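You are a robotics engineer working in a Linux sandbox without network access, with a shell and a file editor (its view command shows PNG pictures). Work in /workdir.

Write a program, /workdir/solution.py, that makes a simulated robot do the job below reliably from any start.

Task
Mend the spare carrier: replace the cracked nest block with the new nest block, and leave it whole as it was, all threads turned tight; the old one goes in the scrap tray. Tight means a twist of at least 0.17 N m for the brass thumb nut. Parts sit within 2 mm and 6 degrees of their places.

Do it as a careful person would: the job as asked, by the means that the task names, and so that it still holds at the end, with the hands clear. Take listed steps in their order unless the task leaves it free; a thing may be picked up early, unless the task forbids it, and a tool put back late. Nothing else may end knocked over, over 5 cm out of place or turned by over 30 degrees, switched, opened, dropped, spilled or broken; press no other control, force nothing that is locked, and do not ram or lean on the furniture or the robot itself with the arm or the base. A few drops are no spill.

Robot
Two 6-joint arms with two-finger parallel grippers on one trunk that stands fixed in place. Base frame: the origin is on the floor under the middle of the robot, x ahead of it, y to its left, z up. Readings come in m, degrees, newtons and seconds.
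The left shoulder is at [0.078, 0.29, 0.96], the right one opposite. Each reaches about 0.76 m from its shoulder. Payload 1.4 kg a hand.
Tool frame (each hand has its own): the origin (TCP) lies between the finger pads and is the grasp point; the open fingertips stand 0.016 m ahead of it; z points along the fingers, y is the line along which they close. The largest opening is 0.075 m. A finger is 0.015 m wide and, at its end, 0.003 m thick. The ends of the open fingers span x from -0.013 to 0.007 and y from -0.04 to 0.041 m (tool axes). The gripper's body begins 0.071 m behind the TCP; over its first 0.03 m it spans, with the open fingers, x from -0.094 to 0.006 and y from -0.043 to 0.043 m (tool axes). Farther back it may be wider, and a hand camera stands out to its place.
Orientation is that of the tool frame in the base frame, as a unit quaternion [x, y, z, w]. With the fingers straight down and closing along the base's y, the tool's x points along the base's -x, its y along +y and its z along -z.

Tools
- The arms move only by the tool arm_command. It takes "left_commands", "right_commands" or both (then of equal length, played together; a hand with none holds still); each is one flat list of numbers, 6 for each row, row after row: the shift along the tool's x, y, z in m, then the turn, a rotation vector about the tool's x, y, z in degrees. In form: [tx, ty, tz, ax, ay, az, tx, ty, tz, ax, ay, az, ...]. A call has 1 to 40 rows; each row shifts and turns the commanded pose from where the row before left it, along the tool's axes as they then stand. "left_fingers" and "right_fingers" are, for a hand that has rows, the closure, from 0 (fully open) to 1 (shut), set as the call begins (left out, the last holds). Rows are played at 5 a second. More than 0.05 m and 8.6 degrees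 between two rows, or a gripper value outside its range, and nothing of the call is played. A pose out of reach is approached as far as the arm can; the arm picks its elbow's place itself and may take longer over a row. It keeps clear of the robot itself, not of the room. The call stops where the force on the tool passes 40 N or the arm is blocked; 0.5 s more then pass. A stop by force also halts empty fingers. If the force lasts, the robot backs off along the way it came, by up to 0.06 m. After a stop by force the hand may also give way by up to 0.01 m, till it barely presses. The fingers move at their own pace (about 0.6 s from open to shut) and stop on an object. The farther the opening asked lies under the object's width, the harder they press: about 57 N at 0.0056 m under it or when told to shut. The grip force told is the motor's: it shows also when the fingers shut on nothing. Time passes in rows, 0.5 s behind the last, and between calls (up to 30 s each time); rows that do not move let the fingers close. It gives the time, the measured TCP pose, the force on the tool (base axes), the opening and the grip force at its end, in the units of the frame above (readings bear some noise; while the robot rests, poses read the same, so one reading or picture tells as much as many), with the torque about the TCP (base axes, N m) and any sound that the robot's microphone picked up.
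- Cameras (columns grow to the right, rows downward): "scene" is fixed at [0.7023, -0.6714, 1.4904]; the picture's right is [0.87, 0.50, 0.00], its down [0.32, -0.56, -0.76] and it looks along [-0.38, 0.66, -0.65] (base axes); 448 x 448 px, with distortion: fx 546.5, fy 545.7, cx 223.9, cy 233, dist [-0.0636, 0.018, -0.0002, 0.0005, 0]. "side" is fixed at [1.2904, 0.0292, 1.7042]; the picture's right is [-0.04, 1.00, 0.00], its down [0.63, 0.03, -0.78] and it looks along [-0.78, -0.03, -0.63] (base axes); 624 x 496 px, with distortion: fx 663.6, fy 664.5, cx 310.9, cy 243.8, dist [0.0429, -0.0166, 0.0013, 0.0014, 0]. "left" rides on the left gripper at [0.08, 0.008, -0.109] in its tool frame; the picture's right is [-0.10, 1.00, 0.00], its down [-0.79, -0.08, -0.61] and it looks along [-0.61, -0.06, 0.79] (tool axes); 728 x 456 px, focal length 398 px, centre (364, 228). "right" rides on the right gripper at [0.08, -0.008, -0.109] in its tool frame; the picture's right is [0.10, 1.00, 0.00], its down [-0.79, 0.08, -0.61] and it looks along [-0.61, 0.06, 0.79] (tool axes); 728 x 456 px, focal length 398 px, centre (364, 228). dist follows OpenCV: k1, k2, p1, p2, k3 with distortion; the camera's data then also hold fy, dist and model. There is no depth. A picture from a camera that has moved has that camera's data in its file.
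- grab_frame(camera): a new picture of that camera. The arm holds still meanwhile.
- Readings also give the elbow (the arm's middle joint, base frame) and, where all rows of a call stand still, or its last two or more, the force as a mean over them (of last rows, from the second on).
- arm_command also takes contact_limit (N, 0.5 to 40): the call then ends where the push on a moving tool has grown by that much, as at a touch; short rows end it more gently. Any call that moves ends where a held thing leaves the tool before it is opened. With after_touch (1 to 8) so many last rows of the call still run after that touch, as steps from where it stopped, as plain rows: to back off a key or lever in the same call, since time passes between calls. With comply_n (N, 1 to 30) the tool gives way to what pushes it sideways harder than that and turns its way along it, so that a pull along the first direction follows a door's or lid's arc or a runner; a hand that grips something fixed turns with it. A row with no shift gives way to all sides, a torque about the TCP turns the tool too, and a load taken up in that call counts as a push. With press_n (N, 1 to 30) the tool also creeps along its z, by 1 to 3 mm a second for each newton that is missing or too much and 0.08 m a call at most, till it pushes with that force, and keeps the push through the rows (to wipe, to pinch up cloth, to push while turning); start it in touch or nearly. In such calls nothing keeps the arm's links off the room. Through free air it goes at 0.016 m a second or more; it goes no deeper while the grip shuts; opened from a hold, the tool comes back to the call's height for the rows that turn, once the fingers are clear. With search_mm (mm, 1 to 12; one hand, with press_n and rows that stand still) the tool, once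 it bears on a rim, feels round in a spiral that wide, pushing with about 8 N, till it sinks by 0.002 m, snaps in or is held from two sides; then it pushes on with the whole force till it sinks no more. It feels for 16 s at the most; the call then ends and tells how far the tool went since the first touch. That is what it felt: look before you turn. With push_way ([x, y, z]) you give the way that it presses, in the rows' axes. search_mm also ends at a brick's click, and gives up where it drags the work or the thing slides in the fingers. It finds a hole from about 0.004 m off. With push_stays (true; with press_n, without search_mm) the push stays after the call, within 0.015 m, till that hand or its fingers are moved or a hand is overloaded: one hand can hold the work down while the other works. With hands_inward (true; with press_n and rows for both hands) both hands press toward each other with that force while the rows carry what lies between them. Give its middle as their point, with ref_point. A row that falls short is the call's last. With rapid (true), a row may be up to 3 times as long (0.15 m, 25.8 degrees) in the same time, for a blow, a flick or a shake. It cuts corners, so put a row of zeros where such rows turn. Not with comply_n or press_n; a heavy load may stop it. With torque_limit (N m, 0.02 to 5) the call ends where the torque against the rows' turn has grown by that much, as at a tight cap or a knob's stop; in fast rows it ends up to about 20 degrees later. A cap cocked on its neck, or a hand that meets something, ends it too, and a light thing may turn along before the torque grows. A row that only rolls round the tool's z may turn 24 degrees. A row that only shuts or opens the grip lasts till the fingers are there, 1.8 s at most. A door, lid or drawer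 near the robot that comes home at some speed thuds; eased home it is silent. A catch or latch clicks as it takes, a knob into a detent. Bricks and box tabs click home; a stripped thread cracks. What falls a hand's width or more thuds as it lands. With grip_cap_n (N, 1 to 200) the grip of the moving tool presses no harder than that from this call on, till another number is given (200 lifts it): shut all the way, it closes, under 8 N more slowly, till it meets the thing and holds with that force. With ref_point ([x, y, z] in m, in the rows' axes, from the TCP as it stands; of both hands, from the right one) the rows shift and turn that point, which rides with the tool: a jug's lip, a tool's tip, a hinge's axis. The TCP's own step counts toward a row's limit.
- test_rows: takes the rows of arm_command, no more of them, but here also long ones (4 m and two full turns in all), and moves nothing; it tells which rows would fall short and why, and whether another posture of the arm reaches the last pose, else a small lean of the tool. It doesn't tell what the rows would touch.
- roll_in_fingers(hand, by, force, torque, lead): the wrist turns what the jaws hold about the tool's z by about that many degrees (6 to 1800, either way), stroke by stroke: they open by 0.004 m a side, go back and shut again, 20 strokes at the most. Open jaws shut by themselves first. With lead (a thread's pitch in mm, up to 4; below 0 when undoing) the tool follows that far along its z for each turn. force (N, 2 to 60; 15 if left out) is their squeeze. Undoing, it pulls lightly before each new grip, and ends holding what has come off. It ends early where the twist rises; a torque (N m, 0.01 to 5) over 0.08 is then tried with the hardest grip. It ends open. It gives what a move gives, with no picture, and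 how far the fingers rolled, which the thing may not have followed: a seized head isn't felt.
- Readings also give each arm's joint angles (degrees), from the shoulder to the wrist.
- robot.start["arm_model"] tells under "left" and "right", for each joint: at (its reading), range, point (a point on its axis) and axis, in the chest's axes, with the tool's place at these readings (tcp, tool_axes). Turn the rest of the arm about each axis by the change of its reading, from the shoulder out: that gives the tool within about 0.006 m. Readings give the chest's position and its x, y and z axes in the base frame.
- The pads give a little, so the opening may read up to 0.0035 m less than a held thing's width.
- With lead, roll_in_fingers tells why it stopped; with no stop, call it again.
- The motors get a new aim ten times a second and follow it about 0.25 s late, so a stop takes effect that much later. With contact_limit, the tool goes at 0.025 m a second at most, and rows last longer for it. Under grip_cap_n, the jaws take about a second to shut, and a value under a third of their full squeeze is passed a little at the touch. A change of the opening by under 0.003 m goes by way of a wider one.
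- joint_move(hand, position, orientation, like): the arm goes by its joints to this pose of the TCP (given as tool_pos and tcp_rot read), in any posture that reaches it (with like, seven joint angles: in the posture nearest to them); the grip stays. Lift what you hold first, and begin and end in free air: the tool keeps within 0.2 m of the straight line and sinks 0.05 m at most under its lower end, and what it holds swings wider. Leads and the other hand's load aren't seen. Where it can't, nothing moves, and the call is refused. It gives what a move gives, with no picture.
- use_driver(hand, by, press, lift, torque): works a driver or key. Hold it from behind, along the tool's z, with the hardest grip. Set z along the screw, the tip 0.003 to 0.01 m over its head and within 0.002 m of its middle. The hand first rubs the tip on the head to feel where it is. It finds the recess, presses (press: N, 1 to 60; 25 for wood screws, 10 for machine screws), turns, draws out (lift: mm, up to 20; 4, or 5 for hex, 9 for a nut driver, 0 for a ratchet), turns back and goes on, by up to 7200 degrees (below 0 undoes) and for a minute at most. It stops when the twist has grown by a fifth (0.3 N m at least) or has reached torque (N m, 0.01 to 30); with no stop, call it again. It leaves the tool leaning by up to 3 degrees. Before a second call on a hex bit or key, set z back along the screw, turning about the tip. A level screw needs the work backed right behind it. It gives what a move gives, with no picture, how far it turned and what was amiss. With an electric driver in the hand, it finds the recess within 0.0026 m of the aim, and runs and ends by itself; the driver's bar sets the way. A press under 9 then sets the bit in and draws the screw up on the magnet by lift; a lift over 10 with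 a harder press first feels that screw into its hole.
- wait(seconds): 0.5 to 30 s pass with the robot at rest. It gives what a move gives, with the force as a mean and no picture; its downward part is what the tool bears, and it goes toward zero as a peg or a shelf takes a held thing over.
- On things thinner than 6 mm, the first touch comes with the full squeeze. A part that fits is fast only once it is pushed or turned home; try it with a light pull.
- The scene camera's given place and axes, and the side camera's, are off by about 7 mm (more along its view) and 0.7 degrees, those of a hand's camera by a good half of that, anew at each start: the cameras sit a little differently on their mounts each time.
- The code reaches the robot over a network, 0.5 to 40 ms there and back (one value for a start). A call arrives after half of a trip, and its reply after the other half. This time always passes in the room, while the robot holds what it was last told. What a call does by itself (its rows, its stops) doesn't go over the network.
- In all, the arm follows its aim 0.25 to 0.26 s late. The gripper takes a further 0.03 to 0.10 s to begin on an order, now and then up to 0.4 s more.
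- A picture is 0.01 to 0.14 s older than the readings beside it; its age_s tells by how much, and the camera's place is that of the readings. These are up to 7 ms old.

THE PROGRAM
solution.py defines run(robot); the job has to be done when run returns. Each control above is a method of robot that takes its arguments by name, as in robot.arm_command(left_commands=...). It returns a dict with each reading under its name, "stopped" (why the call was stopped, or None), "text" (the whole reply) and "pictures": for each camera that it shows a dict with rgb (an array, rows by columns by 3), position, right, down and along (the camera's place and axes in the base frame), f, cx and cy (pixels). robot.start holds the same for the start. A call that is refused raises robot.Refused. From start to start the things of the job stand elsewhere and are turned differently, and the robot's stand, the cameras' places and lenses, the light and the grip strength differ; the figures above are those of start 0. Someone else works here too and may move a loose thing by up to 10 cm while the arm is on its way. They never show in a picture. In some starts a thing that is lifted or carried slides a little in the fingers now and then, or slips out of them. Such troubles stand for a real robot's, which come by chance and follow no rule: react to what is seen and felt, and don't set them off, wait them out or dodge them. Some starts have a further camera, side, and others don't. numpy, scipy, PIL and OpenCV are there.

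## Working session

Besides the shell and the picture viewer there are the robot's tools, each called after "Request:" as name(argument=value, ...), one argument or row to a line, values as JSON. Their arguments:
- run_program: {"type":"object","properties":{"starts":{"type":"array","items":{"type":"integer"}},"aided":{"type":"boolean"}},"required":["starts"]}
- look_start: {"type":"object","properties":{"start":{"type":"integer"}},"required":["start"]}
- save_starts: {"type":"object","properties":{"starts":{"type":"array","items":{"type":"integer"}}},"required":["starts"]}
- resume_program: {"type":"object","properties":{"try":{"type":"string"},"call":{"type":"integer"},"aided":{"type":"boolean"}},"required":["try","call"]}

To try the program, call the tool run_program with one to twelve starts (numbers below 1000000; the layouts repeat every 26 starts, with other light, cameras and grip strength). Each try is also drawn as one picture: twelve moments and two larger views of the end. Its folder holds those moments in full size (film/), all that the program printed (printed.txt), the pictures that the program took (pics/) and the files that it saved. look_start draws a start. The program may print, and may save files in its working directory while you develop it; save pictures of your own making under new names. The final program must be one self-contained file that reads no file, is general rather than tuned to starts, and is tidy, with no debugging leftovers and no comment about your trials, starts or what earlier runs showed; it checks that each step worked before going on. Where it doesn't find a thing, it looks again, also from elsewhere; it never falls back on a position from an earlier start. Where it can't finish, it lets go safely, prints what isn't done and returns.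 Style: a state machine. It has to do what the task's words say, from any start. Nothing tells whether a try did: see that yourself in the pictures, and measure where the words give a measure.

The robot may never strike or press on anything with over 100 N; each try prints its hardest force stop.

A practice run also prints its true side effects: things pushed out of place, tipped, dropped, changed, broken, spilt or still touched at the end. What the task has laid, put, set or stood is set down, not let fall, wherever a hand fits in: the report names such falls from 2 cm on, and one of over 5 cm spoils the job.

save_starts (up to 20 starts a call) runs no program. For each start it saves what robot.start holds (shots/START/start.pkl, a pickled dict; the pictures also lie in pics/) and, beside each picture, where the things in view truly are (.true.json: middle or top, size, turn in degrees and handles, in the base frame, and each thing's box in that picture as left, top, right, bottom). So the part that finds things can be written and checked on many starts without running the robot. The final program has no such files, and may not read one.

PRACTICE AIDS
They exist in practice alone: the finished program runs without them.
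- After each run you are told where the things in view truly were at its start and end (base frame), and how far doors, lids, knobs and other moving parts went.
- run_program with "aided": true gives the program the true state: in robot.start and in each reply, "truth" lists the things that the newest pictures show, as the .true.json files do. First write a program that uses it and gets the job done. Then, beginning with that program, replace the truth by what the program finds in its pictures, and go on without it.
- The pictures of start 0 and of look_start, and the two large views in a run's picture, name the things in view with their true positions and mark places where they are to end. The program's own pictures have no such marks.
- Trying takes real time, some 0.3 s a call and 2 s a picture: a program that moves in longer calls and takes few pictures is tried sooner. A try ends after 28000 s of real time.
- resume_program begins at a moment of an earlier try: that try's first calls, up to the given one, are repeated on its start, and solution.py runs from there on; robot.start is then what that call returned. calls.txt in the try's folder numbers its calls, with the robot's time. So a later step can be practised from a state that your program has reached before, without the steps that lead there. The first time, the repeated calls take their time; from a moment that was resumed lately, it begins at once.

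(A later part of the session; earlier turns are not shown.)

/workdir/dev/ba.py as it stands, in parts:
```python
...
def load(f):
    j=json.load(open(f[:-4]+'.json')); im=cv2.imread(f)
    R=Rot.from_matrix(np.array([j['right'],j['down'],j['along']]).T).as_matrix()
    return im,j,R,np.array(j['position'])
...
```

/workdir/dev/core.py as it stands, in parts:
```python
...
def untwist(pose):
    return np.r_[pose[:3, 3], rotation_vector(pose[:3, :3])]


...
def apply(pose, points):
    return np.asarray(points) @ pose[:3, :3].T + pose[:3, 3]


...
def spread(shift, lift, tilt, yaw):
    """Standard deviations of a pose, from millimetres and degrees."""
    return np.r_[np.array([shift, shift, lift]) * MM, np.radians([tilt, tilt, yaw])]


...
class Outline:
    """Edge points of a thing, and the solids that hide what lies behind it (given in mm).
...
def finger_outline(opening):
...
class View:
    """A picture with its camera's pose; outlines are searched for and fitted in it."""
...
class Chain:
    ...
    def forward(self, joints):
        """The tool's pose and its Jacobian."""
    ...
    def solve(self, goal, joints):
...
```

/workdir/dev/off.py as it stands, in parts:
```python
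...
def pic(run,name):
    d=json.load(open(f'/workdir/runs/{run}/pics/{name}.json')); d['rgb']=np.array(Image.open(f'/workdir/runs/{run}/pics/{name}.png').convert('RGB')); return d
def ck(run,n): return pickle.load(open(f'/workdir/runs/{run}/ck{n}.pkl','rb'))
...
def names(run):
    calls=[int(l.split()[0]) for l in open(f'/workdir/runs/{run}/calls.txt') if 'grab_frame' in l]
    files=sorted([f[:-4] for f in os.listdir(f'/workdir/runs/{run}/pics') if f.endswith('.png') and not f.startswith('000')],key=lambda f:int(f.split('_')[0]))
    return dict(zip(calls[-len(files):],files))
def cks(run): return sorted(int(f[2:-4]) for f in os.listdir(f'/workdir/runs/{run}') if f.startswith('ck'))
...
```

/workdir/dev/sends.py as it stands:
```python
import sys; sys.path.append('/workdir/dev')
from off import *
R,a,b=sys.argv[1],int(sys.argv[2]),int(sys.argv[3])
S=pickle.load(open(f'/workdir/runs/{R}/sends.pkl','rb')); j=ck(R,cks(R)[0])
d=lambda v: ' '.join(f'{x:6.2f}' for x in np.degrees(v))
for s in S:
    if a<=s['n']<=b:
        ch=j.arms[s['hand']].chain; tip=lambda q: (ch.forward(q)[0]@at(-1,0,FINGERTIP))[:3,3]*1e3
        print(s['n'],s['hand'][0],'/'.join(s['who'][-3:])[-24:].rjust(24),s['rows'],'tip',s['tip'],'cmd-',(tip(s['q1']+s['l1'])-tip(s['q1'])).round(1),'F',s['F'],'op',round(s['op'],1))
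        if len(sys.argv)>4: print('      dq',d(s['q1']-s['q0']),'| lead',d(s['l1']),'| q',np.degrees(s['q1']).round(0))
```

View /workdir/dev/m.png

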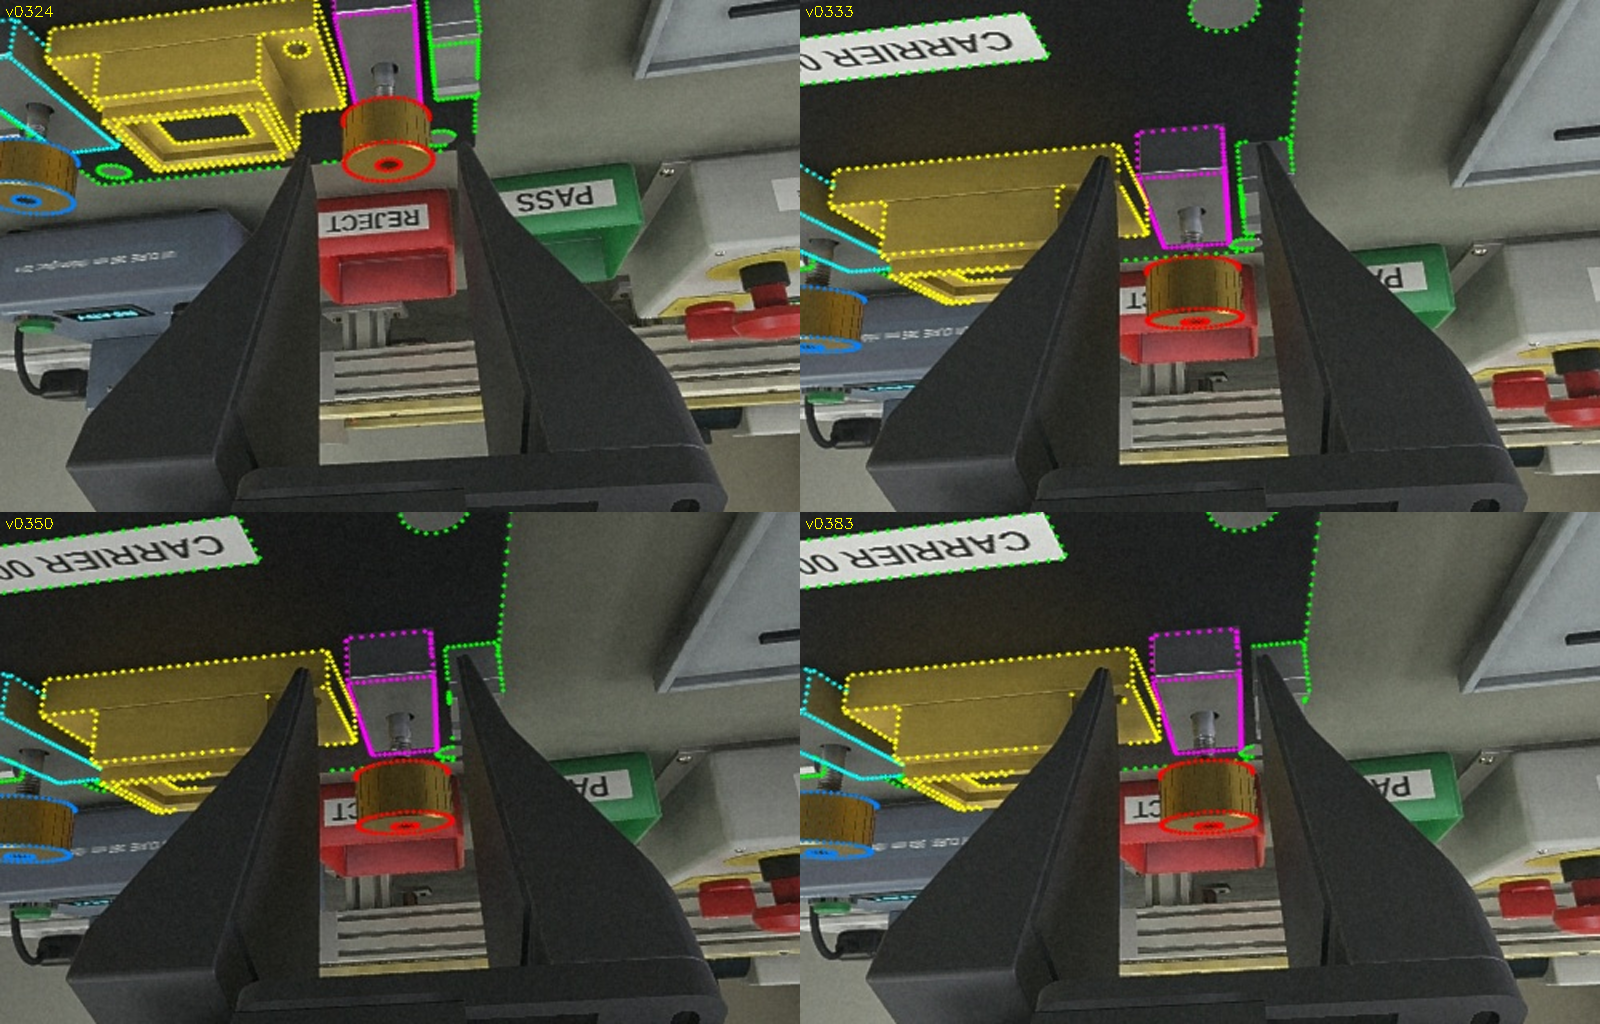

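```bash
cd /workdir; python3 dev/sends.py 022_start5 328 339 v; python3 dev/sends.py 022_start5 348 356 v;  python3 dev/sends.py 022_start5 364 371 v; python3 dev/sends.py 022_start5 382 389 v
```

```text
328 l    take_heel/move/follow 3 tip [-23.6  54.4  17. ] cmd- [ 6.4 -8.1 -2.9] F [-5.4  5.1  0. ] op 33.3
      dq  -0.29   1.10  -0.17  -0.86  -0.53  -0.01 | lead  -0.15   1.74  -1.94  -0.55  -0.47   0.17 | q [ 50.  33.  94.  28. 112.  46.]
329 l       take_heel/g/settle 1 tip [-27.1  56.9  10.5] cmd- [ 2.5 -2.7 -0.7] F [ 2.8 -3.2  1.1] op 33.3
      dq   0.11  -0.01   1.52  -1.15  -0.03  -0.05 | lead   0.34   0.51  -0.36  -0.62   0.99   0.22 | q [ 50.  33.  96.  27. 112.  46.]
330 l       take_heel/g/settle 1 tip [-26.   56.5  11.4] cmd- [  7.4 -10.    8.1] F [-1.2  0.9 -2.5] op 33.3
      dq  -0.03  -0.04  -0.04  -0.16   0.14   0.13 | lead   0.20   0.53  -2.24  -0.01   0.33   0.09 | q [ 50.  33.  96.  27. 112.  46.]
331 l       take_heel/g/settle 1 tip [-26.4  55.8  11.6] cmd- [ 8.5 -9.6  8.8] F [-2.5  3.3 -1.7] op 33.3
      dq   0.10   0.04  -0.13   0.12   0.04   0.10 | lead   0.06   0.45  -2.21  -0.13   0.29  -0.01 | q [ 50.  33.  96.  27. 112.  46.]
332 l       take_heel/g/settle 1 tip [-24.3  54.1  13.6] cmd- [ 7.  -8.5  7.5] F [-2.6  2.3 -1.5] op 33.3
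      dq  -0.03  -0.03  -0.28  -0.23   0.01  -0.15 | lead   0.10   0.48  -2.08   0.11   0.28   0.14 | q [ 50.  33.  95.  27. 112.  46.]
334 l    take_heel/move/follow 3 tip [-20.3  53.1  14.6] cmd- [ 3.1 -1.  -5.8] F [-5.8  5.8 -0.7] op 33.3
      dq  -0.33   0.64  -1.47   0.84   0.02  -0.60 | lead  -0.33   1.85  -2.01   1.15  -0.40  -0.43 | q [ 50.  34.  94.  28. 112.  45.]
335 l       take_heel/g/settle 1 tip [-21.3  54.1  13.4] cmd- [-3.   4.6 -6.8] F [ 3.8 -4.9  1.9] op 33.3
      dq   0.01  -0.07   0.36  -0.14  -0.02  -0.07 | lead  -0.15   0.57   0.25   0.59  -0.22  -0.22 | q [ 50.  34.  94.  27. 112.  45.]
336 l       take_heel/g/settle 1 tip [-22.   53.3  13.6] cmd- [ 1.7  0.4 -7.2] F [ 4.1 -4.4  3.9] op 33.3
      dq   0.11  -0.28   0.52  -0.60  -0.01   0.16 | lead  -0.25   0.78   0.53  -1.44  -0.21  -0.38 | q [ 50.  33.  95.  27. 112.  45.]
337 l       take_heel/g/settle 1 tip [-20.7  53.2  14.4] cmd- [ 2.1 -1.8 -6.5] F [-4.7  6.1 -0.6] op 33.3
      dq  -0.16   0.26  -0.69   0.61  -0.17  -0.21 | lead  -0.29   1.92  -2.00   1.17  -0.63  -0.09 | q [ 50.  34.  94.  28. 112.  45.]
338 l       take_heel/g/settle 1 tip [-21.   52.9  13.9] cmd- [ 0.8  0.5 -8.6] F [ 2.5 -4.8  4.4] op 33.3
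      dq   0.08  -0.30   0.78  -0.96   0.08   0.09 | lead  -0.22   0.92   0.54  -1.33  -0.31  -0.18 | q [ 50.  33.  95.  27. 112.  45.]
339 l       take_heel/g/settle 1 tip [-21.   52.8  13.6] cmd- [ 2.  -1.6 -6.6] F [-5.3  7.   0.6] op 33.3
      dq   0.04   0.68  -1.31   1.51   0.11   0.08 | lead  -0.17   1.74  -1.58   0.69  -0.34  -0.25 | q [ 50.  34.  93.  28. 112.  45.]
348 l    take_heel/move/follow 2 tip [-24.3  54.2  13.7] cmd- [ 8.3 -4.5 -1. ] F [-5.7  6.7  0.6] op 33.3
      dq  -0.32   1.61  -0.89  -0.17  -0.03   0.10 | lead  -0.32   1.47  -1.91  -0.14   0.31   0.41 | q [ 50.  34.  94.  29. 112.  46.]
349 l       take_heel/g/settle 1 tip [-23.5  53.1  15.1] cmd- [ 7.  -5.2  3.6] F [-2.5  3.2  0.8] op 33.3
      dq  -0.03  -0.01  -0.28   0.09  -0.15  -0.04 | lead  -0.09   0.64  -1.49  -0.23   0.46   0.34 | q [ 50.  34.  94.  29. 112.  46.]
351 l    take_heel/move/follow 4 tip [-22.   50.4  13.7] cmd- [ 8.4 -4.3 -5.2] F [-7.4  5.2  2.9] op 33.3
      dq  -0.36   0.49  -0.46  -0.41  -0.46  -0.69 | lead  -0.58   1.64  -1.19  -1.33  -0.45  -0.38 | q [ 50.  34.  93.  28. 112.  45.]
352 l       take_heel/g/settle 1 tip [-21.8  50.9  13.9] cmd- [ 4.1  6.8 -8.9] F [ 2.1 -4.9  5.7] op 33.3
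      dq   0.01  -0.28   0.57  -0.62   0.21   0.02 | lead  -0.60   0.89   0.72  -1.10   0.76  -0.32 | q [ 50.  34.  94.  28. 112.  45.]
353 l       take_heel/g/settle 1 tip [-21.9  51.   13.9] cmd- [ 4.4  6.4 -9.2] F [ 0.  -5.6  5.6] op 33.3
      dq  -0.01  -0.36   0.73  -0.82  -0.06  -0.09 | lead  -0.72   0.97   0.60  -1.08   0.47  -0.21 | q [ 50.  33.  94.  27. 112.  45.]
354 l       take_heel/g/settle 1 tip [-22.   51.2  13.9] cmd- [ 7.3  4.6 -7.2] F [-7.6  5.   0.1] op 33.3
      dq  -0.06   0.03  -0.09   0.15  -0.12  -0.01 | lead  -0.81   2.15  -2.15   1.45   0.53  -0.19 | q [ 50.  33.  94.  27. 112.  45.]
355 l       take_heel/g/settle 1 tip [-22.   51.1  13.8] cmd- [ 7.3  4.9 -8. ] F [-7.4  4.9  0.8] op 33.3
      dq  -0.02   0.07  -0.12   0.13  -0.09   0.01 | lead  -0.85   2.30  -2.26   1.55   0.49  -0.21 | q [ 50.  34.  94.  27. 112.  45.]
356 l       take_heel/g/settle 1 tip [-21.9  51.1  13.9] cmd- [  6.    8.1 -10.3] F [ 0.2 -5.1  5.7] op 33.3
      dq   0.03  -0.16   0.34  -0.42   0.14   0.07 | lead  -0.87   1.00   0.95  -1.60   0.78  -0.28 | q [ 50.  33.  95.  27. 112.  45.]
364 l    take_heel/move/follow 3 tip [-21.4  52.7  15.6] cmd- [  0.6   1.  -12.8] F [-2.   1.3  1.2] op 33.3
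      dq  -0.72   0.84   0.67  -2.43  -0.40   0.05 | lead  -0.36   1.86  -0.32  -0.45  -0.57   0.12 | q [ 50.  33.  94.  28. 112.  46.]
366 l    take_heel/move/follow 3 tip [-22.1  51.9  13.6] cmd- [ 5.7 -0.3 -8.9] F [-7.6  6.5  0.9] op 33.3
      dq  -0.18   0.41  -0.19   0.29  -0.22  -0.33 | lead  -0.65   2.05  -1.42  -0.15  -0.51  -0.58 | q [ 50.  34.  94.  28. 112.  45.]
367 l       take_heel/g/settle 1 tip [-22.   51.6  13.9] cmd- [ 6.7 -2.3 -2. ] F [-4.7  1.4  2.3] op 33.3
      dq  -0.18  -0.06  -0.05   0.04  -0.54  -0.07 | lead  -0.85   0.73  -0.55  -1.13  -1.15  -0.23 | q [ 50.  34.  94.  28. 111.  45.]
368 l       take_heel/g/settle 1 tip [-21.8  52.   14.1] cmd- [ 6.5  1.8 -1.3] F [-0.8 -1.   2.7] op 33.3
      dq   0.02  -0.02  -0.00   0.03   0.16  -0.02 | lead  -0.31   0.69  -0.55  -0.41   1.11  -0.21 | q [ 50.  34.  94.  28. 112.  45.]
369 l       take_heel/g/settle 1 tip [-21.8  52.   14.2] cmd- [ 6.8  2.2 -1.2] F [ 0.  -1.2  2.1] op 33.3
      dq  -0.00  -0.01  -0.01   0.02  -0.00  -0.00 | lead  -0.29   0.68  -0.54  -0.40   1.33  -0.21 | q [ 50.  34.  94.  28. 112.  45.]
370 l       take_heel/g/settle 1 tip [-21.8  52.   14.2] cmd- [ 7.2  2.7 -1. ] F [ 0.8 -2.4  1.7] op 33.3
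      dq   0.00   0.00   0.00  -0.00   0.00   0.00 | lead  -0.29   0.67  -0.54  -0.38   1.53  -0.21 | q [ 50.  34.  94.  28. 112.  45.]
371 l       take_heel/g/settle 1 tip [-21.7  52.1  14.2] cmd- [ 7.6  3.1 -0.8] F [ 0.  -3.2  2.5] op 33.3
      dq  -0.02  -0.00   0.01  -0.01  -0.01  -0.02 | lead  -0.27   0.68  -0.54  -0.37   1.74  -0.19 | q [ 50.  34.  94.  28. 112.  45.]
382 l    take_heel/move/follow 3 tip [-22.6  52.   14.7] cmd- [ 6.9 -6.2 -1.6] F [-5.1  5.3  0.3] op 33.3
      dq  -0.39   1.45  -0.50  -1.37  -0.24  -0.12 | lead  -0.44   1.41  -1.77  -0.51  -0.88  -0.79 | q [ 50.  34.  94.  28. 112.  46.]
384 l    take_heel/move/follow 3 tip [-21.7  49.7  13.9] cmd- [ 8.2 -3.2 -5.6] F [-6.3  5.6  1.8] op 33.3
      dq  -0.40   0.22  -0.14  -0.49  -0.57  -0.73 | lead  -0.62   1.87  -1.61  -0.65  -0.40  -0.49 | q [ 50.  34.  94.  27. 112.  45.]
385 l       take_heel/g/settle 1 tip [-21.4  50.5  14.3] cmd- [ 4.1  9.  -9.9] F [ 0.1 -5.3  6. ] op 33.3
      dq   0.02  -0.39   0.73  -0.76   0.29  -0.01 | lead  -0.63   0.98   0.76  -0.85   1.15  -0.29 | q [ 50.  33.  94.  27. 112.  45.]
386 l       take_heel/g/settle 1 tip [-21.5  50.7  14.2] cmd- [ 7.3  6.9 -7.3] F [-5.9  5.3  1.4] op 33.3
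      dq  -0.02   0.08  -0.16   0.22  -0.03  -0.10 | lead  -0.71   2.09  -2.00   1.62   1.28  -0.18 | q [ 50.  34.  94.  27. 112.  45.]
387 l       take_heel/g/settle 1 tip [-21.2  50.9  14.2] cmd- [  3.8   8.7 -10.9] F [ 0.  -4.5  6.2] op 33.3
      dq  -0.05  -0.31   0.64  -0.78  -0.06  -0.01 | lead  -0.81   1.02   0.86  -1.02   0.58  -0.17 | q [ 50.  33.  95.  26. 112.  45.]
388 l       take_heel/g/settle 1 tip [-21.4  50.9  14.2] cmd- [ 7.9  7.5 -8.1] F [-6.5  5.4  1.5] op 33.3
      dq   0.03   0.42  -0.88   1.08   0.07   0.14 | lead  -0.79   2.18  -1.95   1.48   1.33  -0.32 | q [ 50.  34.  94.  27. 112.  45.]
389 l       take_heel/g/settle 1 tip [-21.3  50.9  14.3] cmd- [  3.8   9.  -12.1] F [ 0.3 -6.5  6.6] op 33.3
      dq  -0.03  -0.31   0.62  -0.75  -0.05   0.01 | lead  -0.81   1.14   0.93  -1.14   0.60  -0.31 | q [ 50.  33.  95.  26. 112.  45.]
```

```bash
cd /workdir && python3 dev/sends.py 022_start9 80 137; for r in runs/0[01]*_start* runs/02*_start*; do grep -H -A12 "== swing_in" $r/log.txt 2>/dev/null | grep "jaws 0" | cut -c1-150; done | head -30
```

```text
80 l    turn_heel/move/follow 4 tip [-5.8 72.9 25.9] cmd- [ 0.9 -2.3 14.1] F [10.  -2.5 -4.3] op 19.1
82 l    turn_heel/move/follow 12 tip [-22.4  53.6  27.3] cmd- [ 2.7 -2.   3.7] F [-2.9  4.8 -3.8] op 19.1
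84 l        lay_heel/g/settle 1 tip [-22.1  53.9  26.2] cmd- [ 6.2 -4.1  1.6] F [-1.1  2.9 -1.2] op 19.1
85 l        lay_heel/g/settle 1 tip [-22.   54.   26.1] cmd- [ 6.2 -5.3  1.7] F [-2.2  2.  -1.5] op 19.1
86 l        lay_heel/g/settle 1 tip [-22.1  53.7  26.2] cmd- [ 7.2 -5.5  1.9] F [-3.9  4.1 -2.6] op 19.1
87 l     lay_heel/move/follow 6 tip [-20.8  52.4  10.5] cmd- [ -0.9   1.4 -10.3] F [ 0.6 -0.7  4.2] op 19.1
88 l      release_heel/g/jaws 1 tip [-18.6  48.   11.5] cmd- [ -3.2   5.8 -11. ] F [-0.4 -0.6  2.5] op 23.0
89 l release_heel/move/follow 5 tip [-28.   55.8  23.9] cmd- [ 3.7 -5.1 13.3] F [ 1.4  0.4 -3.4] op 23.0
90 l      release_heel/g/jaws 1 tip [-28.9  55.   24.1] cmd- [ 4.4 -4.4 13.1] F [ 1.6  0.9 -3.3] op 32.9
91 l release_heel/move/follow 4 tip [-21.1  50.9  54.5] cmd- [ 4.1 -0.4 11.3] F [-0.5  0.1 -3.9] op 32.9
93 l     back_off/move/follow 2 tip [-22.3  47.9  62.3] cmd- [ 2.6 -1.4 11.6] F [ 0.4 -0.2 -4.1] op 32.9
94 l             swing/g/jaws 1 tip [-22.4  48.   62.2] cmd- [ 2.7 -1.5 11.6] F [ 0.1 -0.3 -3.2] op 32.9
95 l      swing/travel/follow 5 tip [-20.3  49.5  52.5] cmd- [ 0.9 -1.6 -2.5] F [-3.9  6.1 -0.5] op 32.9
97 l    take_heel/move/follow 5 tip [-27.   47.9  24.1] cmd- [-2.3  0.4 -8.8] F [1.1 1.  2.9] op 32.9
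99 l    take_heel/move/follow 3 tip [-22.3  48.7  14.6] cmd- [-1.3  3.6 -8.5] F [-1.2 -1.9  2. ] op 32.9
101 l    take_heel/move/follow 3 tip [-21.6  46.8  13. ] cmd- [ -1.    4.6 -11.8] F [-1.6 -0.6  3.9] op 32.9
102 l       take_heel/g/settle 1 tip [-21.5  46.6  13. ] cmd- [ 0.   3.3 -5.2] F [-1.5 -0.4  2.9] op 32.9
103 l       take_heel/g/settle 1 tip [-21.4  46.6  13. ] cmd- [ 0.6  4.  -5.1] F [-3.5  0.6  2.4] op 32.9
104 l       take_heel/g/settle 1 tip [-21.4  46.6  13. ] cmd- [ 0.8  3.9 -5. ] F [-3.2  0.7  2.7] op 32.9
105 l       take_heel/g/settle 1 tip [-21.4  46.6  13.2] cmd- [ 2.8  6.5 -3. ] F [-1.1 -0.1  1.4] op 32.9
106 l       take_heel/g/settle 1 tip [-21.2  46.9  13.2] cmd- [ 3.   6.8 -2.8] F [-1.3  0.7  0.7] op 32.9
107 l     back_off/move/follow 6 tip [-19.3  48.1  63. ] cmd- [ 4.   1.  12.1] F [-0.9 -0.2 -3.4] op 32.9
108 l             swing/g/jaws 1 tip [-19.6  48.3  63. ] cmd- [ 4.3  0.8 12.1] F [-0.1  0.3 -3.2] op 32.9
109 l      swing/travel/follow 5 tip [-19.1  48.3  53.7] cmd- [-1.7  3.7 -9.9] F [1.4 0.6 2. ] op 32.9
111 l    take_heel/move/follow 5 tip [-28.2  48.2  23.9] cmd- [-4.3 -2.1 -9.9] F [0.4 0.3 3.5] op 32.9
113 l    take_heel/move/follow 3 tip [-22.6  49.2  16.3] cmd- [ 4.2 -3.5 -4.5] F [-2.8  2.4  0.8] op 32.9
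115 l    take_heel/move/follow 4 tip [-19.4  49.6  14.5] cmd- [ 7.9  0.8 -4.4] F [-6.2  3.6  1.5] op 32.9
116 l       take_heel/g/settle 1 tip [-19.6  49.5  14.2] cmd- [ 2.1 -2.6 -2. ] F [-4.2  2.9 -0.5] op 32.9
117 l       take_heel/g/settle 1 tip [-19.8  49.3  14.2] cmd- [-0.2 -3.2 -2.5] F [-3.9  1.9  0.9] op 32.9
118 l       take_heel/g/settle 1 tip [-19.9  49.1  14.1] cmd- [-0.4 -3.5 -2.5] F [-4.3  2.3  0. ] op 32.9
119 l       take_heel/g/settle 1 tip [-21.2  47.9  14.3] cmd- [-0.5  3.  -7.3] F [ 3.2 -1.3  3.5] op 32.9
120 l       take_heel/g/settle 1 tip [-21.1  47.7  14.5] cmd- [ 5.5 -2.1 -4.7] F [-4.7  4.9  2.3] op 32.9
121 l     back_off/move/follow 6 tip [-18.1  49.4  64.2] cmd- [ 1.4 -3.4 11.6] F [ 0.4  1.8 -3. ] op 32.9
122 l             swing/g/jaws 1 tip [-18.4  49.6  64.2] cmd- [ 1.7 -3.5 11.6] F [-0.2  1.5 -3.4] op 32.9
123 l      swing/travel/follow 5 tip [-20.1  50.5  50. ] cmd- [ -4.5  -2.4 -10.1] F [-0.3  0.   1.9] op 32.9
125 l    take_heel/move/follow 5 tip [-29.   48.7  20.6] cmd- [-5.3 -2.6 -9.5] F [0.3 0.5 2.9] op 32.9
126 l       take_heel/g/settle 1 tip [-27.3  49.4  22.7] cmd- [ 1.4 -2.4  2.7] F [-2.4  4.4 -0.7] op 32.9
127 l       take_heel/g/settle 1 tip [-27.5  49.   23.2] cmd- [ 2.6 -7.8 -0.2] F [-1.1  2.6  0.3] op 32.9
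129 l    take_heel/move/follow 3 tip [-21.4  46.5  17.2] cmd- [ -2.2   2.2 -11.2] F [-0.4 -1.3  3.4] op 32.9
130 l       take_heel/g/settle 1 tip [-22.7  48.5  15.4] cmd- [-1.6  6.7 -6.3] F [ 1.1 -1.8  2. ] op 32.9
132 l    take_heel/move/follow 4 tip [-21.7  49.5  12.8] cmd- [ 4.3  5.3 -9.6] F [-3.1  1.2  3.5] op 32.9
133 l       take_heel/g/settle 1 tip [-21.9  49.2  13. ] cmd- [ 3.2  0.4 -3.3] F [-1.7  0.2  2.3] op 32.9
134 l       take_heel/g/settle 1 tip [-21.7  49.4  12.9] cmd- [ 2.   4.4 -6.9] F [ 1.2 -4.2  5. ] op 32.9
135 l       take_heel/g/settle 1 tip [-21.7  49.4  12.8] cmd- [ 1.6  4.9 -7.5] F [ 1.9 -3.7  4.7] op 32.9
136 l       take_heel/g/settle 1 tip [-19.8  46.6  15.7] cmd- [ 5.8 -1.3  0.5] F [-3.8  4.4 -0.4] op 32.9
137 l       take_heel/g/settle 1 tip [-17.4  47.2  15.6] cmd- [-1.6  9.3 -9.9] F [-0.2 -2.3  3.9] op 32.9
runs/022_start2/log.txt-   [347] jaws 0 -> 18.9 tip [-21.1  51.5  11.3] F [-6.7  2.   1.2]
runs/022_start22/log.txt-   [341] jaws 0 -> 18.9 tip [-20.2  53.1  11. ] F [-7.9  2.8  2.2]
runs/022_start24/log.txt-   [312] jaws 0 -> 19.1 tip [-21.2  53.3  10.9] F [-5.1  2.9  1.4]
runs/022_start25/log.txt-   [284] jaws 0 -> 19.0 tip [-22.1  54.   10.3] F [-0.1  1.   3.5]
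```

```bash
cd /workdir && for s in 2 22; do echo START $s; awk '/== swing_out/{f=1} /== loosen|== pick/{f=0} f' runs/022_start$s/log.txt | cut -c1-200; done; python3 - <<'E'
import sys; sys.path.append('/workdir/dev')
from off import *
for s in (2,5,9,22,24,25):
    R=f'022_start{s}'; j=ck(R,cks(R)[-1])
    for h,a in j.arms.items(): print(s,h,mm(untwist(inv(a.nominal_mount)@a.mount)),round(a.mount_share,2))
E
```

```text
START 2
== swing_out end 1 brown call 81 clock 124 real 232
   [84] see left C [525.1 112.2] 0.7 tip [-0.2 71.2 51.8] op 32.9 TRUE [0.518, 0.11, 0.828] -90.0 tilt 0
   [84] strap 1 [-2.1  9.8] TRUE -3 z 10 tilt 0
   [85] settle miss [ 0.4 -0.5  0.7 -0.1 -0.1 -0.3] F [-1.7 -0.8  2.2]
   [86] see left C [524.6 112.2] 0.6 tip [ 2.1 80.5 33.6] op 32.9 TRUE [0.518, 0.11, 0.828] -90.0 tilt 0
   [87] settle miss [ 1.  -1.1 -0.6  0.1  0.  -0. ] F [0.5 1.5 2.4]
   [88] see left C [524.3 111.1] 0.5 tip [ 1.6 78.5 25.6] op 32.9 TRUE [0.518, 0.11, 0.828] -90.0 tilt 0
   [91] settle miss [-0.1 -0.1 -0.4  0.3  0.6  0.1] F [-5.8  0.9 -0.9]
   [92] jaws 0 -> 19.2 tip [-0.2 71.9 21.1] F [-8.7  1.2  0.2]
   [94] see left C [524.5 111.5] 0.5 tip [ 1.  71.9 26. ] op 19.2 TRUE [0.518, 0.11, 0.828] -90.0 tilt 0
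   [94] heldstrap 1 seen 15.4 expected 14.8 top 15.2 TRUE -2 z 15 tilt 2
   [96] see left C [524.3 111.3] 0.5 tip [-6.1 71.7 25.8] op 19.2 TRUE [0.518, 0.11, 0.828] -90.0 tilt 0
   [98] see left C [524.1 111.1] 0.6 tip [-20.5  52.4  26. ] op 19.2 TRUE [0.517, 0.11, 0.828] -90.0 tilt 0
   [98] settle miss [ 0.1  0.2 -0.5  0.  -0.6  0.7] F [-6.2  3.9 -3.9]
   [99] settle miss [-0.8 -0.1  0.7  0.   0.3 -0.2] F [0.4 0.8 4.7]
   [100] jaws 23.5 -> 22.9 tip [-19.7  51.2   9.1] F [0.3 0.7 3.8]
   [104] see left C [524.2 111.5] 0.8 tip [-19.4  49.5  53.8] op 32.9 TRUE [0.517, 0.11, 0.828] -90.0 tilt 0
   [104] strap 1 [88.4  0.7] TRUE 89 z 0 tilt 0
== swing_out end -1 brown call 204 clock 286 real 501
   [208] see right C [517.4  98.5] -2.5 tip [-70.9 -68.9  88.1] op 75.1 TRUE [0.516, 0.11, 0.828] -90.0 tilt 0
   [211] see right C [514.2 103.6] -0.5 tip [  4.6 -81.6  47.6] op 32.9 TRUE [0.516, 0.11, 0.828] -90.0 tilt 0
   [211] strap -1 [-0.1  9.7] TRUE 0 z 10 tilt 0
   [213] settle miss [-1.1  1.2 -0.1  0.1  0.3 -0.3] F [-4.4 -1.5 -3.7]
   [214] see right C [514.  103.8] -0.5 tip [  2.7 -82.1  31.1] op 32.9 TRUE [0.516, 0.11, 0.828] -90.0 tilt 0
   [216] settle miss [ 0.8  0.4  1.  -0.   0.1  0.1] F [2.5 0.2 1.6]
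   [217] see right C [513.8 103.9] -0.5 tip [  0.5 -75.7  24.2] op 32.9 TRUE [0.516, 0.11, 0.828] -90.0 tilt 0
   [220] settle miss [ 0.   0.8  0.9  0.1 -0.2  0.2] F [-8.2 -3.7 -0.7]
   [221] jaws 0 -> 29.6 tip [ -1.5 -73.1  19.5] F [-8.3 -4.7  1. ]
!! swing_out: the fingers are 30 mm apart, not on the strap
== swing_out end -1 brown call 223 clock 310 real 534
   [226] see right C [513.7 104.3] -0.4 tip [ -4.  -74.7  46.3] op 32.6 TRUE [0.516, 0.11, 0.828] -90.0 tilt 0
   [226] strap -1 [0.6 9.9] TRUE 0 z 10 tilt 0
   [227] settle miss [-0.6 -0.3 -1.2 -0.  -0.1  0. ] F [12.   5.9  1.6]
   [228] see right C [514.3 102.8] -0.6 tip [ -0.8 -77.2  31.6] op 32.6 TRUE [0.516, 0.11, 0.828] -90.0 tilt 0
   [233] settle miss [ -5.9  -4.4 -10.1  -1.2   1.9  -0.2] F [-2.9 -0.8 -1.8]
   [234] see right C [514. 103.] -0.6 tip [  7.1 -70.4  35.1] op 32.6 TRUE [0.516, 0.11, 0.828] -90.0 tilt 0
   [240] settle miss [ 0.   0.3 -0.8  0.7  0.4  0.2] F [ 0.  -0.5  0.7]
   [241] jaws 0 -> 18.9 tip [ -3.4 -73.9  22.4] F [-4.6 -2.7  0.7]
   [243] see right C [513.8 103.1] -0.6 tip [  0.4 -75.8  30.1] op 18.9 TRUE [0.516, 0.11, 0.828] -90.0 tilt 0
   [243] heldstrap -1 seen 16.7 expected 15.2 top 15.2 TRUE 1 z 13 tilt 8
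   [245] see right C [512.4 103.7] -0.4 tip [ -7.2 -75.2  28.9] op 18.9 TRUE [0.516, 0.11, 0.828] -90.0 tilt 0
   [247] see right C [511.9 103.4] -0.4 tip [-24.3 -53.3  25.2] op 18.9 TRUE [0.516, 0.11, 0.828] -90.0 tilt 0
   [250] settle miss [ 3.8  1.3  3.6  0.4 -1.  -0.3] F [-7.3 -9.6 -2.5]
   [253] settle miss [ 2.   2.6 -2.   1.1 -0.3  0. ] F [1.6 3.6 6.4]
   [254] jaws 23.5 -> 22.9 tip [-21.3 -53.3   9.5] F [0.8 2.9 2.5]
   [258] see right C [513.4 102.1] -0.7 tip [-21.3 -50.2  53.4] op 32.9 TRUE [0.516, 0.11, 0.828] -90.0 tilt 0
   [258] strap -1 [88.6  0.3] TRUE 89 z 0 tilt 0
START 22
== swing_out end 1 brown call 68 clock 115 real 234
   [71] see left C [481.9 111.3] 0.7 tip [-1.1 71.4 50.8] op 32.8 TRUE [0.468, 0.11, 0.828] -90.0 tilt 0
   [71] strap 1 [0.5 9.9] TRUE 0 z 10 tilt 0
   [72] settle miss [ 0.6  0.4  0.8  0.  -0.1  0.2] F [-1.  -0.2  2.6]
   [73] see left C [481.8 111.4] 0.7 tip [-0.4 79.4 32.8] op 32.8 TRUE [0.468, 0.11, 0.828] -90.0 tilt 0
   [74] settle miss [-0.3 -0.9  0.2 -0.1 -0.1 -0.1] F [-0.7  1.4  2.4]
   [75] see left C [481.3 110.4] 0.5 tip [ 1.8 77.7 25.1] op 32.8 TRUE [0.468, 0.11, 0.828] -90.0 tilt 0
   [76] settle miss [ 0.1 -0.4  0.4 -0.  -0.  -0.1] F [0.2 1.2 3. ]
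   [77] jaws 0 -> 18.9 tip [-0.1 72.6 20.1] F [-3.4  1.2  2.9]
   [79] see left C [481.3 110.3] 0.5 tip [-0.6 72.6 25.4] op 18.9 TRUE [0.468, 0.11, 0.828] -90.0 tilt 0
   [79] heldstrap 1 seen 15.1 expected 15.2 top 15.2 TRUE 0 z 15 tilt 1
   [81] see left C [481.1 110.4] 0.5 tip [-6.2 72.6 25.5] op 18.9 TRUE [0.468, 0.11, 0.828] -90.0 tilt 0
   [83] see left C [481.1 110. ] 0.7 tip [-21.4  52.7  25.8] op 19.1 TRUE [0.467, 0.11, 0.828] -90.0 tilt 0
   [83] settle miss [ 0.9 -0.1 -0.5 -0.3 -0.9  1.1] F [-3.4  4.1 -5.5]
   [86] settle miss [ 0.6 -0.8  0.5 -0.1 -0.1  0.1] F [-0.3  0.6  2.4]
   [87] jaws 23.5 -> 23.1 tip [-20.7  51.6  10.3] F [-0.7  0.4  0.9]
   [91] see left C [481.5 110.4] 0.9 tip [-19.8  51.2  54.4] op 33.0 TRUE [0.467, 0.11, 0.828] -90.0 tilt 0
   [91] strap 1 [88.8  0.4] TRUE 89 z 0 tilt 0
== swing_out end -1 brown call 188 clock 274 real 493
   [191] see right C [462.7 107.2] 0.5 tip [-31.9 -47.2  89.8] op 75.0 TRUE [0.467, 0.11, 0.828] -89.0 tilt 0
   [194] see right C [462.1 108.5] 0.8 tip [  1.8 -77.   50.4] op 33.0 TRUE [0.467, 0.11, 0.828] -89.0 tilt 0
   [194] strap -1 [0.9 9.6] TRUE 0 z 10 tilt 0
   [199] settle miss [-0.3 -0.7 -0.8  0.2  0.  -0.1] F [6.7 3.5 1.3]
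   [200] see right C [462.1 108.4] 0.7 tip [  1.  -80.   32.1] op 33.0 TRUE [0.467, 0.11, 0.828] -89.0 tilt 0
   [202] settle miss [ 0.5  0.2 -1.3 -0.1  0.2  0.1] F [2.4 0.6 2. ]
   [203] see right C [460.7 109.3] 0.9 tip [  1.9 -77.1  26. ] op 33.0 TRUE [0.467, 0.11, 0.828] -89.0 tilt 0
   [206] settle miss [ 0.5  0.3  0.8 -0.1 -0.2  0.2] F [-4.9 -2.5  0. ]
   [207] jaws 0 -> 29.7 tip [ -0.7 -72.4  19.6] F [-4.2 -2.4  0. ]
!! swing_out: the fingers are 30 mm apart, not on the strap
== swing_out end -1 brown call 209 clock 300 real 529
   [212] see right C [460.8 109.6] 0.9 tip [ -2.9 -75.   49.9] op 32.8 TRUE [0.467, 0.11, 0.828] -89.0 tilt 0
   [212] strap -1 [0.2 9.6] TRUE 0 z 10 tilt 0
   [215] settle miss [ 0.8  0.4 -0.2  0.1  0.   0.1] F [2.1 1.4 1.8]
   [216] see right C [461.  108.5] 0.8 tip [ -1.7 -78.9  32.5] op 32.8 TRUE [0.467, 0.11, 0.828] -89.0 tilt 0
   [221] settle miss [ 2.9  1.4  0.5  0.2 -0.5 -0.1] F [-5.1 -3.3 -1.1]
   [222] see right C [459.7 109.3] 1.0 tip [ -0.4 -77.8  23.6] op 32.8 TRUE [0.467, 0.11, 0.828] -89.0 tilt 0
   [226] settle miss [ 0.7  0.4  0.8  0.3  0.5 -0. ] F [1.6 0.9 1.4]
   [227] jaws 0 -> 19.1 tip [ -0.1 -71.5  20. ] F [4.4 2.9 2.5]
   [229] see right C [461.2 108.4] 0.7 tip [ -0.9 -71.2  25. ] op 19.1 TRUE [0.467, 0.11, 0.828] -89.0 tilt 0
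   [229] heldstrap -1 seen 14.8 expected 14.6 top 15.3 TRUE 0 z 15 tilt 1
   [231] see right C [460.1 108.5] 0.8 tip [ -5.9 -70.9  25. ] op 19.1 TRUE [0.467, 0.11, 0.828] -89.0 tilt 0
   [233] see right C [458.6 108.2] 1.3 tip [-20.6 -53.4  25.8] op 19.1 TRUE [0.467, 0.11, 0.828] -89.0 tilt 0
   [233] settle miss [ 0.2  0.6 -0.4  0.3 -0.9  0.1] F [-5.2 -8.1 -3.8]
   [234] settle miss [-0.  -0.3  1.2 -0.  -0.   0.3] F [1.3 1.  3.8]
   [235] jaws 23.5 -> 23.1 tip [-19.6 -51.2  11. ] F [-1.3  0.   0.3]
   [239] see right C [459.6 107.6] 0.7 tip [-21.9 -49.8  52.2] op 33.0 TRUE [0.467, 0.11, 0.828] -89.0 tilt 0
   [239] strap -1 [88.1  1. ] TRUE 89 z 0 tilt 0
2 left [ 1.5  4.1 -5.2 -0.1  0.   0.1] 0.96
2 right [-1.3 -0.2  2.3 -0.3 -0.   0.2] 0.97
5 left [ 0.9  1.3  1.5 -0.2  0.1 -0.1] 0.87
5 right [-2.2 -1.4 -3.3  0.1  0.   0.1] 0.96
9 left [ 0.2 -1.4  5.  -0.   0.1  0.2] 0.89
9 right [ 2.3  0.3 -2.8  0.1  0.3  0.2] 0.95
22 left [ 1.9 -0.9 -3.8 -0.1  0.1  0.3] 0.95
22 right [ 0.8 -1.  -7.7  0.   0.  -0. ] 0.98
24 left [ 0.2  0.1  0.3 -0.1  0.1  0.1] 0.98
24 right [ 2.3 -0.9 -3.2 -0.   0.1 -0.1] 0.96
25 left [-1.1  1.7 -8.2  0.1  0.1  0.4] 0.97
25 right [-1.2  5.3 -0.9 -0.1 -0.  -0.1] 0.93
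```

```bash
cd /workdir && cat > dev/mountchk.py <<'E'
import sys; sys.path.append('/workdir/dev')
from off import *
import re
R=sys.argv[1]; j=ck(R,cks(R)[-1]); N=names(R)
ops={int(m[1]):float(m[2]) for m in re.finditer(r'\[(\d+)\] see \w+ C.* op ([\d.]+)',open(f'/workdir/runs/{R}/log.txt').read())}
for h,a in j.arms.items():
    print(R,h,'used',mm(untwist(inv(a.nominal_mount)@a.mount)),round(a.mount_share,2))
    res={}
    for n,name in N.items():
        if n in ops and h in name and ops[n]>30:
            v=View(pic(R,name)); v.pose=np.eye(4)
            shape=Outline([(finger_outline(ops[n]),inv(a.nominal_mount))])
            start=inv(a.mount)@a.nominal_mount
            shift,share,_=v.fit(shape,start,spread(3,5,0.3,0.3),(4,3,2,2),prior=np.eye(4))
            m=a.nominal_mount@inv(shift)
            tip=apply(a.mount@inv(m),np.array([0,0,0.016]))*1e3-(0,0,16)
            res.setdefault(round(ops[n]/3)*3,[]).append(np.r_[tip,share])
    for k,v in sorted(res.items()):
        v=np.array(v); print('   op',k,len(v),'tip shift',v.mean(0).round(2),'sd',v.std(0).round(2))
E
for s in 2 5 9 22 24 25; do python3 dev/mountchk.py 022_start$s > /tmp/m$s.txt & done; wait; cat /tmp/m{2,5,9,22,24,25}.txt
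```

```text
022_start2 left used [ 1.5  4.1 -5.2 -0.1  0.   0.1] 0.96
   op 33 7 tip shift [ 0.12  0.01 -0.45  0.9 ] sd [0.19 0.04 0.45 0.03]
   op 39 33 tip shift [ 0.11  0.05 -0.3   0.91] sd [0.21 0.03 0.38 0.03]
   op 42 5 tip shift [-0.05 -0.   -0.17  0.74] sd [0.02 0.02 0.06 0.03]
   op 57 3 tip shift [ 0.22  0.07 -0.71  0.88] sd [0.18 0.02 0.3  0.03]
   op 75 1 tip shift [-0.03  0.02 -0.01  0.94] sd [0. 0. 0. 0.]
022_start2 right used [-1.3 -0.2  2.3 -0.3 -0.   0.2] 0.97
   op 33 7 tip shift [ 0.4  -0.13 -0.96  0.95] sd [0.2  0.05 0.38 0.01]
   op 75 1 tip shift [-0.    0.05 -0.02  0.88] sd [0. 0. 0. 0.]
022_start5 left used [ 0.9  1.3  1.5 -0.2  0.1 -0.1] 0.87
   op 33 16 tip shift [-0.13  0.2  -0.04  0.87] sd [0.14 0.1  0.35 0.05]
   op 39 15 tip shift [ 0.26  0.21 -0.63  0.89] sd [0.25 0.05 0.47 0.05]
   op 42 6 tip shift [-0.26  0.05  0.28  0.85] sd [0.03 0.06 0.04 0.02]
   op 57 1 tip shift [-0.35  0.06  0.41  0.89] sd [0. 0. 0. 0.]
   op 75 2 tip shift [-0.12  0.04  0.2   0.87] sd [0.02 0.01 0.02 0.04]
022_start5 right used [-2.2 -1.4 -3.3  0.1  0.   0.1] 0.96
   op 33 4 tip shift [ 0.    0.02 -0.13  0.95] sd [0.15 0.02 0.25 0.02]
   op 39 14 tip shift [ 0.28 -0.01 -0.36  0.92] sd [0.24 0.04 0.39 0.02]
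   op 57 2 tip shift [-0.23  0.01  0.34  0.89] sd [0.01 0.01 0.05 0.07]
   op 75 1 tip shift [-0.03 -0.02  0.05  0.95] sd [0. 0. 0. 0.]
022_start9 left used [ 0.2 -1.4  5.  -0.   0.1  0.2] 0.89
   op 33 13 tip shift [ 0.17  0.01 -0.29  0.9 ] sd [0.22 0.03 0.42 0.03]
   op 39 12 tip shift [ 0.06  0.05 -0.09  0.89] sd [0.16 0.02 0.34 0.03]
   op 75 1 tip shift [-0.06  0.02  0.26  0.94] sd [0. 0. 0. 0.]
022_start9 right used [ 2.3  0.3 -2.8  0.1  0.3  0.2] 0.95
022_start22 left used [ 1.9 -0.9 -3.8 -0.1  0.1  0.3] 0.95
   op 33 7 tip shift [ 0.07 -0.09 -0.31  0.92] sd [0.08 0.03 0.15 0.03]
   op 39 28 tip shift [ 0.25  0.01 -0.37  0.94] sd [0.18 0.05 0.25 0.04]
   op 42 6 tip shift [ 0.01  0.03 -0.4   0.82] sd [0.04 0.04 0.06 0.01]
   op 57 3 tip shift [-0.02 -0.01 -0.21  0.91] sd [0.11 0.01 0.2  0.06]
   op 75 1 tip shift [-0.07 -0.01  0.06  0.95] sd [0. 0. 0. 0.]
022_start22 right used [ 0.8 -1.  -7.7  0.   0.  -0. ] 0.98
   op 33 7 tip shift [ 0.22 -0.09 -0.7   0.94] sd [0.08 0.02 0.13 0.03]
   op 75 1 tip shift [ 0.01  0.01 -0.13  0.96] sd [0. 0. 0. 0.]
022_start24 left used [ 0.2  0.1  0.3 -0.1  0.1  0.1] 0.98
   op 33 7 tip shift [-0.31 -0.01  0.37  0.93] sd [0.13 0.04 0.31 0.03]
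   op 39 27 tip shift [ 0.18  0.04 -0.2   0.95] sd [0.16 0.03 0.24 0.02]
   op 42 8 tip shift [-0.02  0.02 -0.23  0.76] sd [0.02 0.01 0.04 0.01]
   op 57 1 tip shift [-0.12  0.01  0.04  0.96] sd [0. 0. 0. 0.]
   op 75 1 tip shift [-0.08  0.01  0.01  0.96] sd [0. 0. 0. 0.]
022_start24 right used [ 2.3 -0.9 -3.2 -0.   0.1 -0.1] 0.96
   op 33 4 tip shift [ 0.55 -0.08 -1.24  0.93] sd [0.27 0.04 0.49 0.02]
   op 57 2 tip shift [-0.16  0.01  0.06  0.88] sd [0.01 0.01 0.   0.1 ]
   op 75 1 tip shift [-0.05  0.   -0.05  0.96] sd [0. 0. 0. 0.]
022_start25 left used [-1.1  1.7 -8.2  0.1  0.1  0.4] 0.97
   op 33 7 tip shift [ 0.11  0.11 -0.47  0.89] sd [0.18 0.04 0.38 0.03]
   op 39 24 tip shift [ 0.3   0.11 -0.47  0.92] sd [0.22 0.03 0.35 0.02]
   op 42 6 tip shift [-0.03  0.07 -0.01  0.75] sd [0.04 0.02 0.08 0.03]
   op 57 1 tip shift [-0.09  0.08 -0.17  0.93] sd [0. 0. 0. 0.]
   op 75 1 tip shift [-0.1   0.05 -0.02  0.96] sd [0. 0. 0. 0.]
022_start25 right used [-1.2  5.3 -0.9 -0.1 -0.  -0.1] 0.93
   op 33 4 tip shift [ 0.29 -0.06 -0.69  0.91] sd [0.21 0.03 0.39 0.02]
   op 57 2 tip shift [-0.09 -0.07  0.04  0.86] sd [0.07 0.03 0.03 0.01]
   op 75 1 tip shift [-0.04 -0.03  0.    0.95] sd [0. 0. 0. 0.]
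```

```bash
cd /workdir && cat > dev/backlash.py <<'E'
import sys; sys.path.append('/workdir/dev')
from off import *
import re
def data(R):
    S=pickle.load(open(f'/workdir/runs/{R}/sends.pkl','rb')); j=ck(R,cks(R)[0])
    sees={}
    for m in re.finditer(r'\[(\d+)\] see (\w+) C \[.*?\] (\S+) tip \[(.*?)\] op ([\d.]+)',open(f'/workdir/runs/{R}/log.txt').read()):
        sees[int(m[1])]=(m[2],np.array(m[4].split(),float),float(m[3]),float(m[5]))
    rows=[]
    for hand in ('left','right'):
        ch=j.arms[hand].chain; st=np.zeros(6); last=None; prev=None
        ev=sorted([(s['n'],0,s) for s in S if s['hand']==hand]+[(n,1,v) for n,v in sees.items() if v[0]==hand],key=lambda e:e[:2])
        B=np.radians(float(sys.argv[1]))
        for n,k,s in ev:
            if k==0:
                st=np.clip(st+(s['q1']-s['q0'])/B,-1,1)
                if s['rows']>2:
                    x=(s['l1']-s['lag'].mean(0))/(np.diff(s['lag'],axis=0)[0]/2)
                    st=np.where(abs(x)>0.75,np.sign(x),st)
                last=s
            else:
                if last is None or last['tip'] is None: continue
                cur=(last['q1'],st.copy(),s[3],last['l1'])
                if prev is not None and np.abs(cur[0]-prev[0]).max()<np.radians(8) and abs(cur[2]-prev[2])<1 and cur[2]>30:
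                    P,J=ch.forward(cur[0]); tip=(P@at(-1,0,FINGERTIP))[:3,3]
                    Jt=J[:3]+np.cross(J[3:].T,tip-P[:3,3]).T
                    jump=at(yaw=s[2])[:3,:3]@(s[1]-last['tip'])
                    if np.abs(jump).max()<6: rows.append((Jt*1e3*np.radians(1),cur[1]-prev[1],jump,np.degrees(cur[3]-prev[3])))
                prev=cur
    return rows
allr=[]
for R in sys.argv[2:]:
    rows=data(R); allr+=rows
    A=np.vstack([r[0]*r[1] for r in rows]); b=np.concatenate([r[2] for r in rows])
    x=np.linalg.solve(A.T@A+np.eye(6)*10,A.T@b)
    print(R,len(rows),'rms',b.std().round(2),'->',(b-A@x).std().round(2),x.round(3))
rows=allr
A=np.vstack([r[0]*r[1] for r in rows]); b=np.concatenate([r[2] for r in rows]); x=np.linalg.lstsq(A,b,rcond=None)[0]
print('all',b.std().round(2),(b-A@x).std().round(2),x.round(3))
A=np.vstack([r[0]*r[3] for r in rows]); x=np.linalg.lstsq(A,b,rcond=None)[0]
print('by lead',b.std().round(2),(b-A@x).std().round(2),x.round(3))
E
for b in 0.05 0.15 0.3; do python3 dev/backlash.py $b 022_start{2,5,9,22,24,25}; done
```

```text
022_start2 34 rms 0.78 -> 0.65 [-0.07 -0.05 -0.04 -0.03 -0.09 -0.03]
022_start5 39 rms 0.92 -> 0.73 [-0.13 -0.03 -0.03 -0.02 -0.07 -0.09]
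022_start9 17 rms 0.92 -> 0.48 [-0.17 -0.01 -0.01 -0.   -0.01 -0.01]
022_start22 33 rms 0.83 -> 0.71 [-0.08 -0.02 -0.01 -0.02 -0.03 -0.18]
022_start24 31 rms 0.86 -> 0.78 [-0.06 -0.02 -0.01 -0.03 -0.07  0.  ]
022_start25 27 rms 0.75 -> 0.67 [-0.05 -0.04 -0.03 -0.02 -0.03 -0.36]
all 0.86 0.73 [-0.09 -0.03 -0.02 -0.02 -0.05 -0.28]
by lead 0.86 0.69 [-0.38 -0.05 -0.03 -0.05 -0.01 -0.5 ]
022_start2 34 rms 0.78 -> 0.6 [-0.12 -0.07 -0.05 -0.04 -0.1  -0.18]
022_start5 39 rms 0.92 -> 0.64 [-0.17 -0.03 -0.03 -0.03 -0.09  0.02]
022_start9 17 rms 0.92 -> 0.46 [-0.18 -0.01 -0.01  0.   -0.04  0.03]
022_start22 33 rms 0.83 -> 0.58 [-0.16 -0.02 -0.02 -0.03 -0.13 -0.1 ]
022_start24 31 rms 0.86 -> 0.67 [-0.15 -0.04 -0.04 -0.06 -0.14  0.12]
022_start25 27 rms 0.75 -> 0.64 [-0.12 -0.03 -0.02 -0.02 -0.05 -0.17]
all 0.86 0.64 [-0.15 -0.03 -0.03 -0.03 -0.09 -0.15]
by lead 0.86 0.69 [-0.38 -0.05 -0.03 -0.05 -0.01 -0.5 ]
022_start2 34 rms 0.78 -> 0.61 [-0.12 -0.07 -0.03 -0.03 -0.15 -0.17]
022_start5 39 rms 0.92 -> 0.66 [-0.17 -0.03 -0.03 -0.03  0.03 -0.01]
022_start9 17 rms 0.92 -> 0.47 [-0.18 -0.01 -0.01  0.01 -0.01  0.09]
022_start22 33 rms 0.83 -> 0.57 [-0.17 -0.02 -0.03 -0.04 -0.17 -0.08]
022_start24 31 rms 0.86 -> 0.64 [-0.2  -0.05 -0.05 -0.1  -0.07  0.25]
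022_start25 27 rms 0.75 -> 0.63 [-0.14 -0.03 -0.01 -0.03 -0.01 -0.09]
all 0.86 0.65 [-0.16 -0.04 -0.02 -0.04 -0.05 -0.07]
by lead 0.86 0.69 [-0.38 -0.05 -0.03 -0.05 -0.01 -0.5 ]
```

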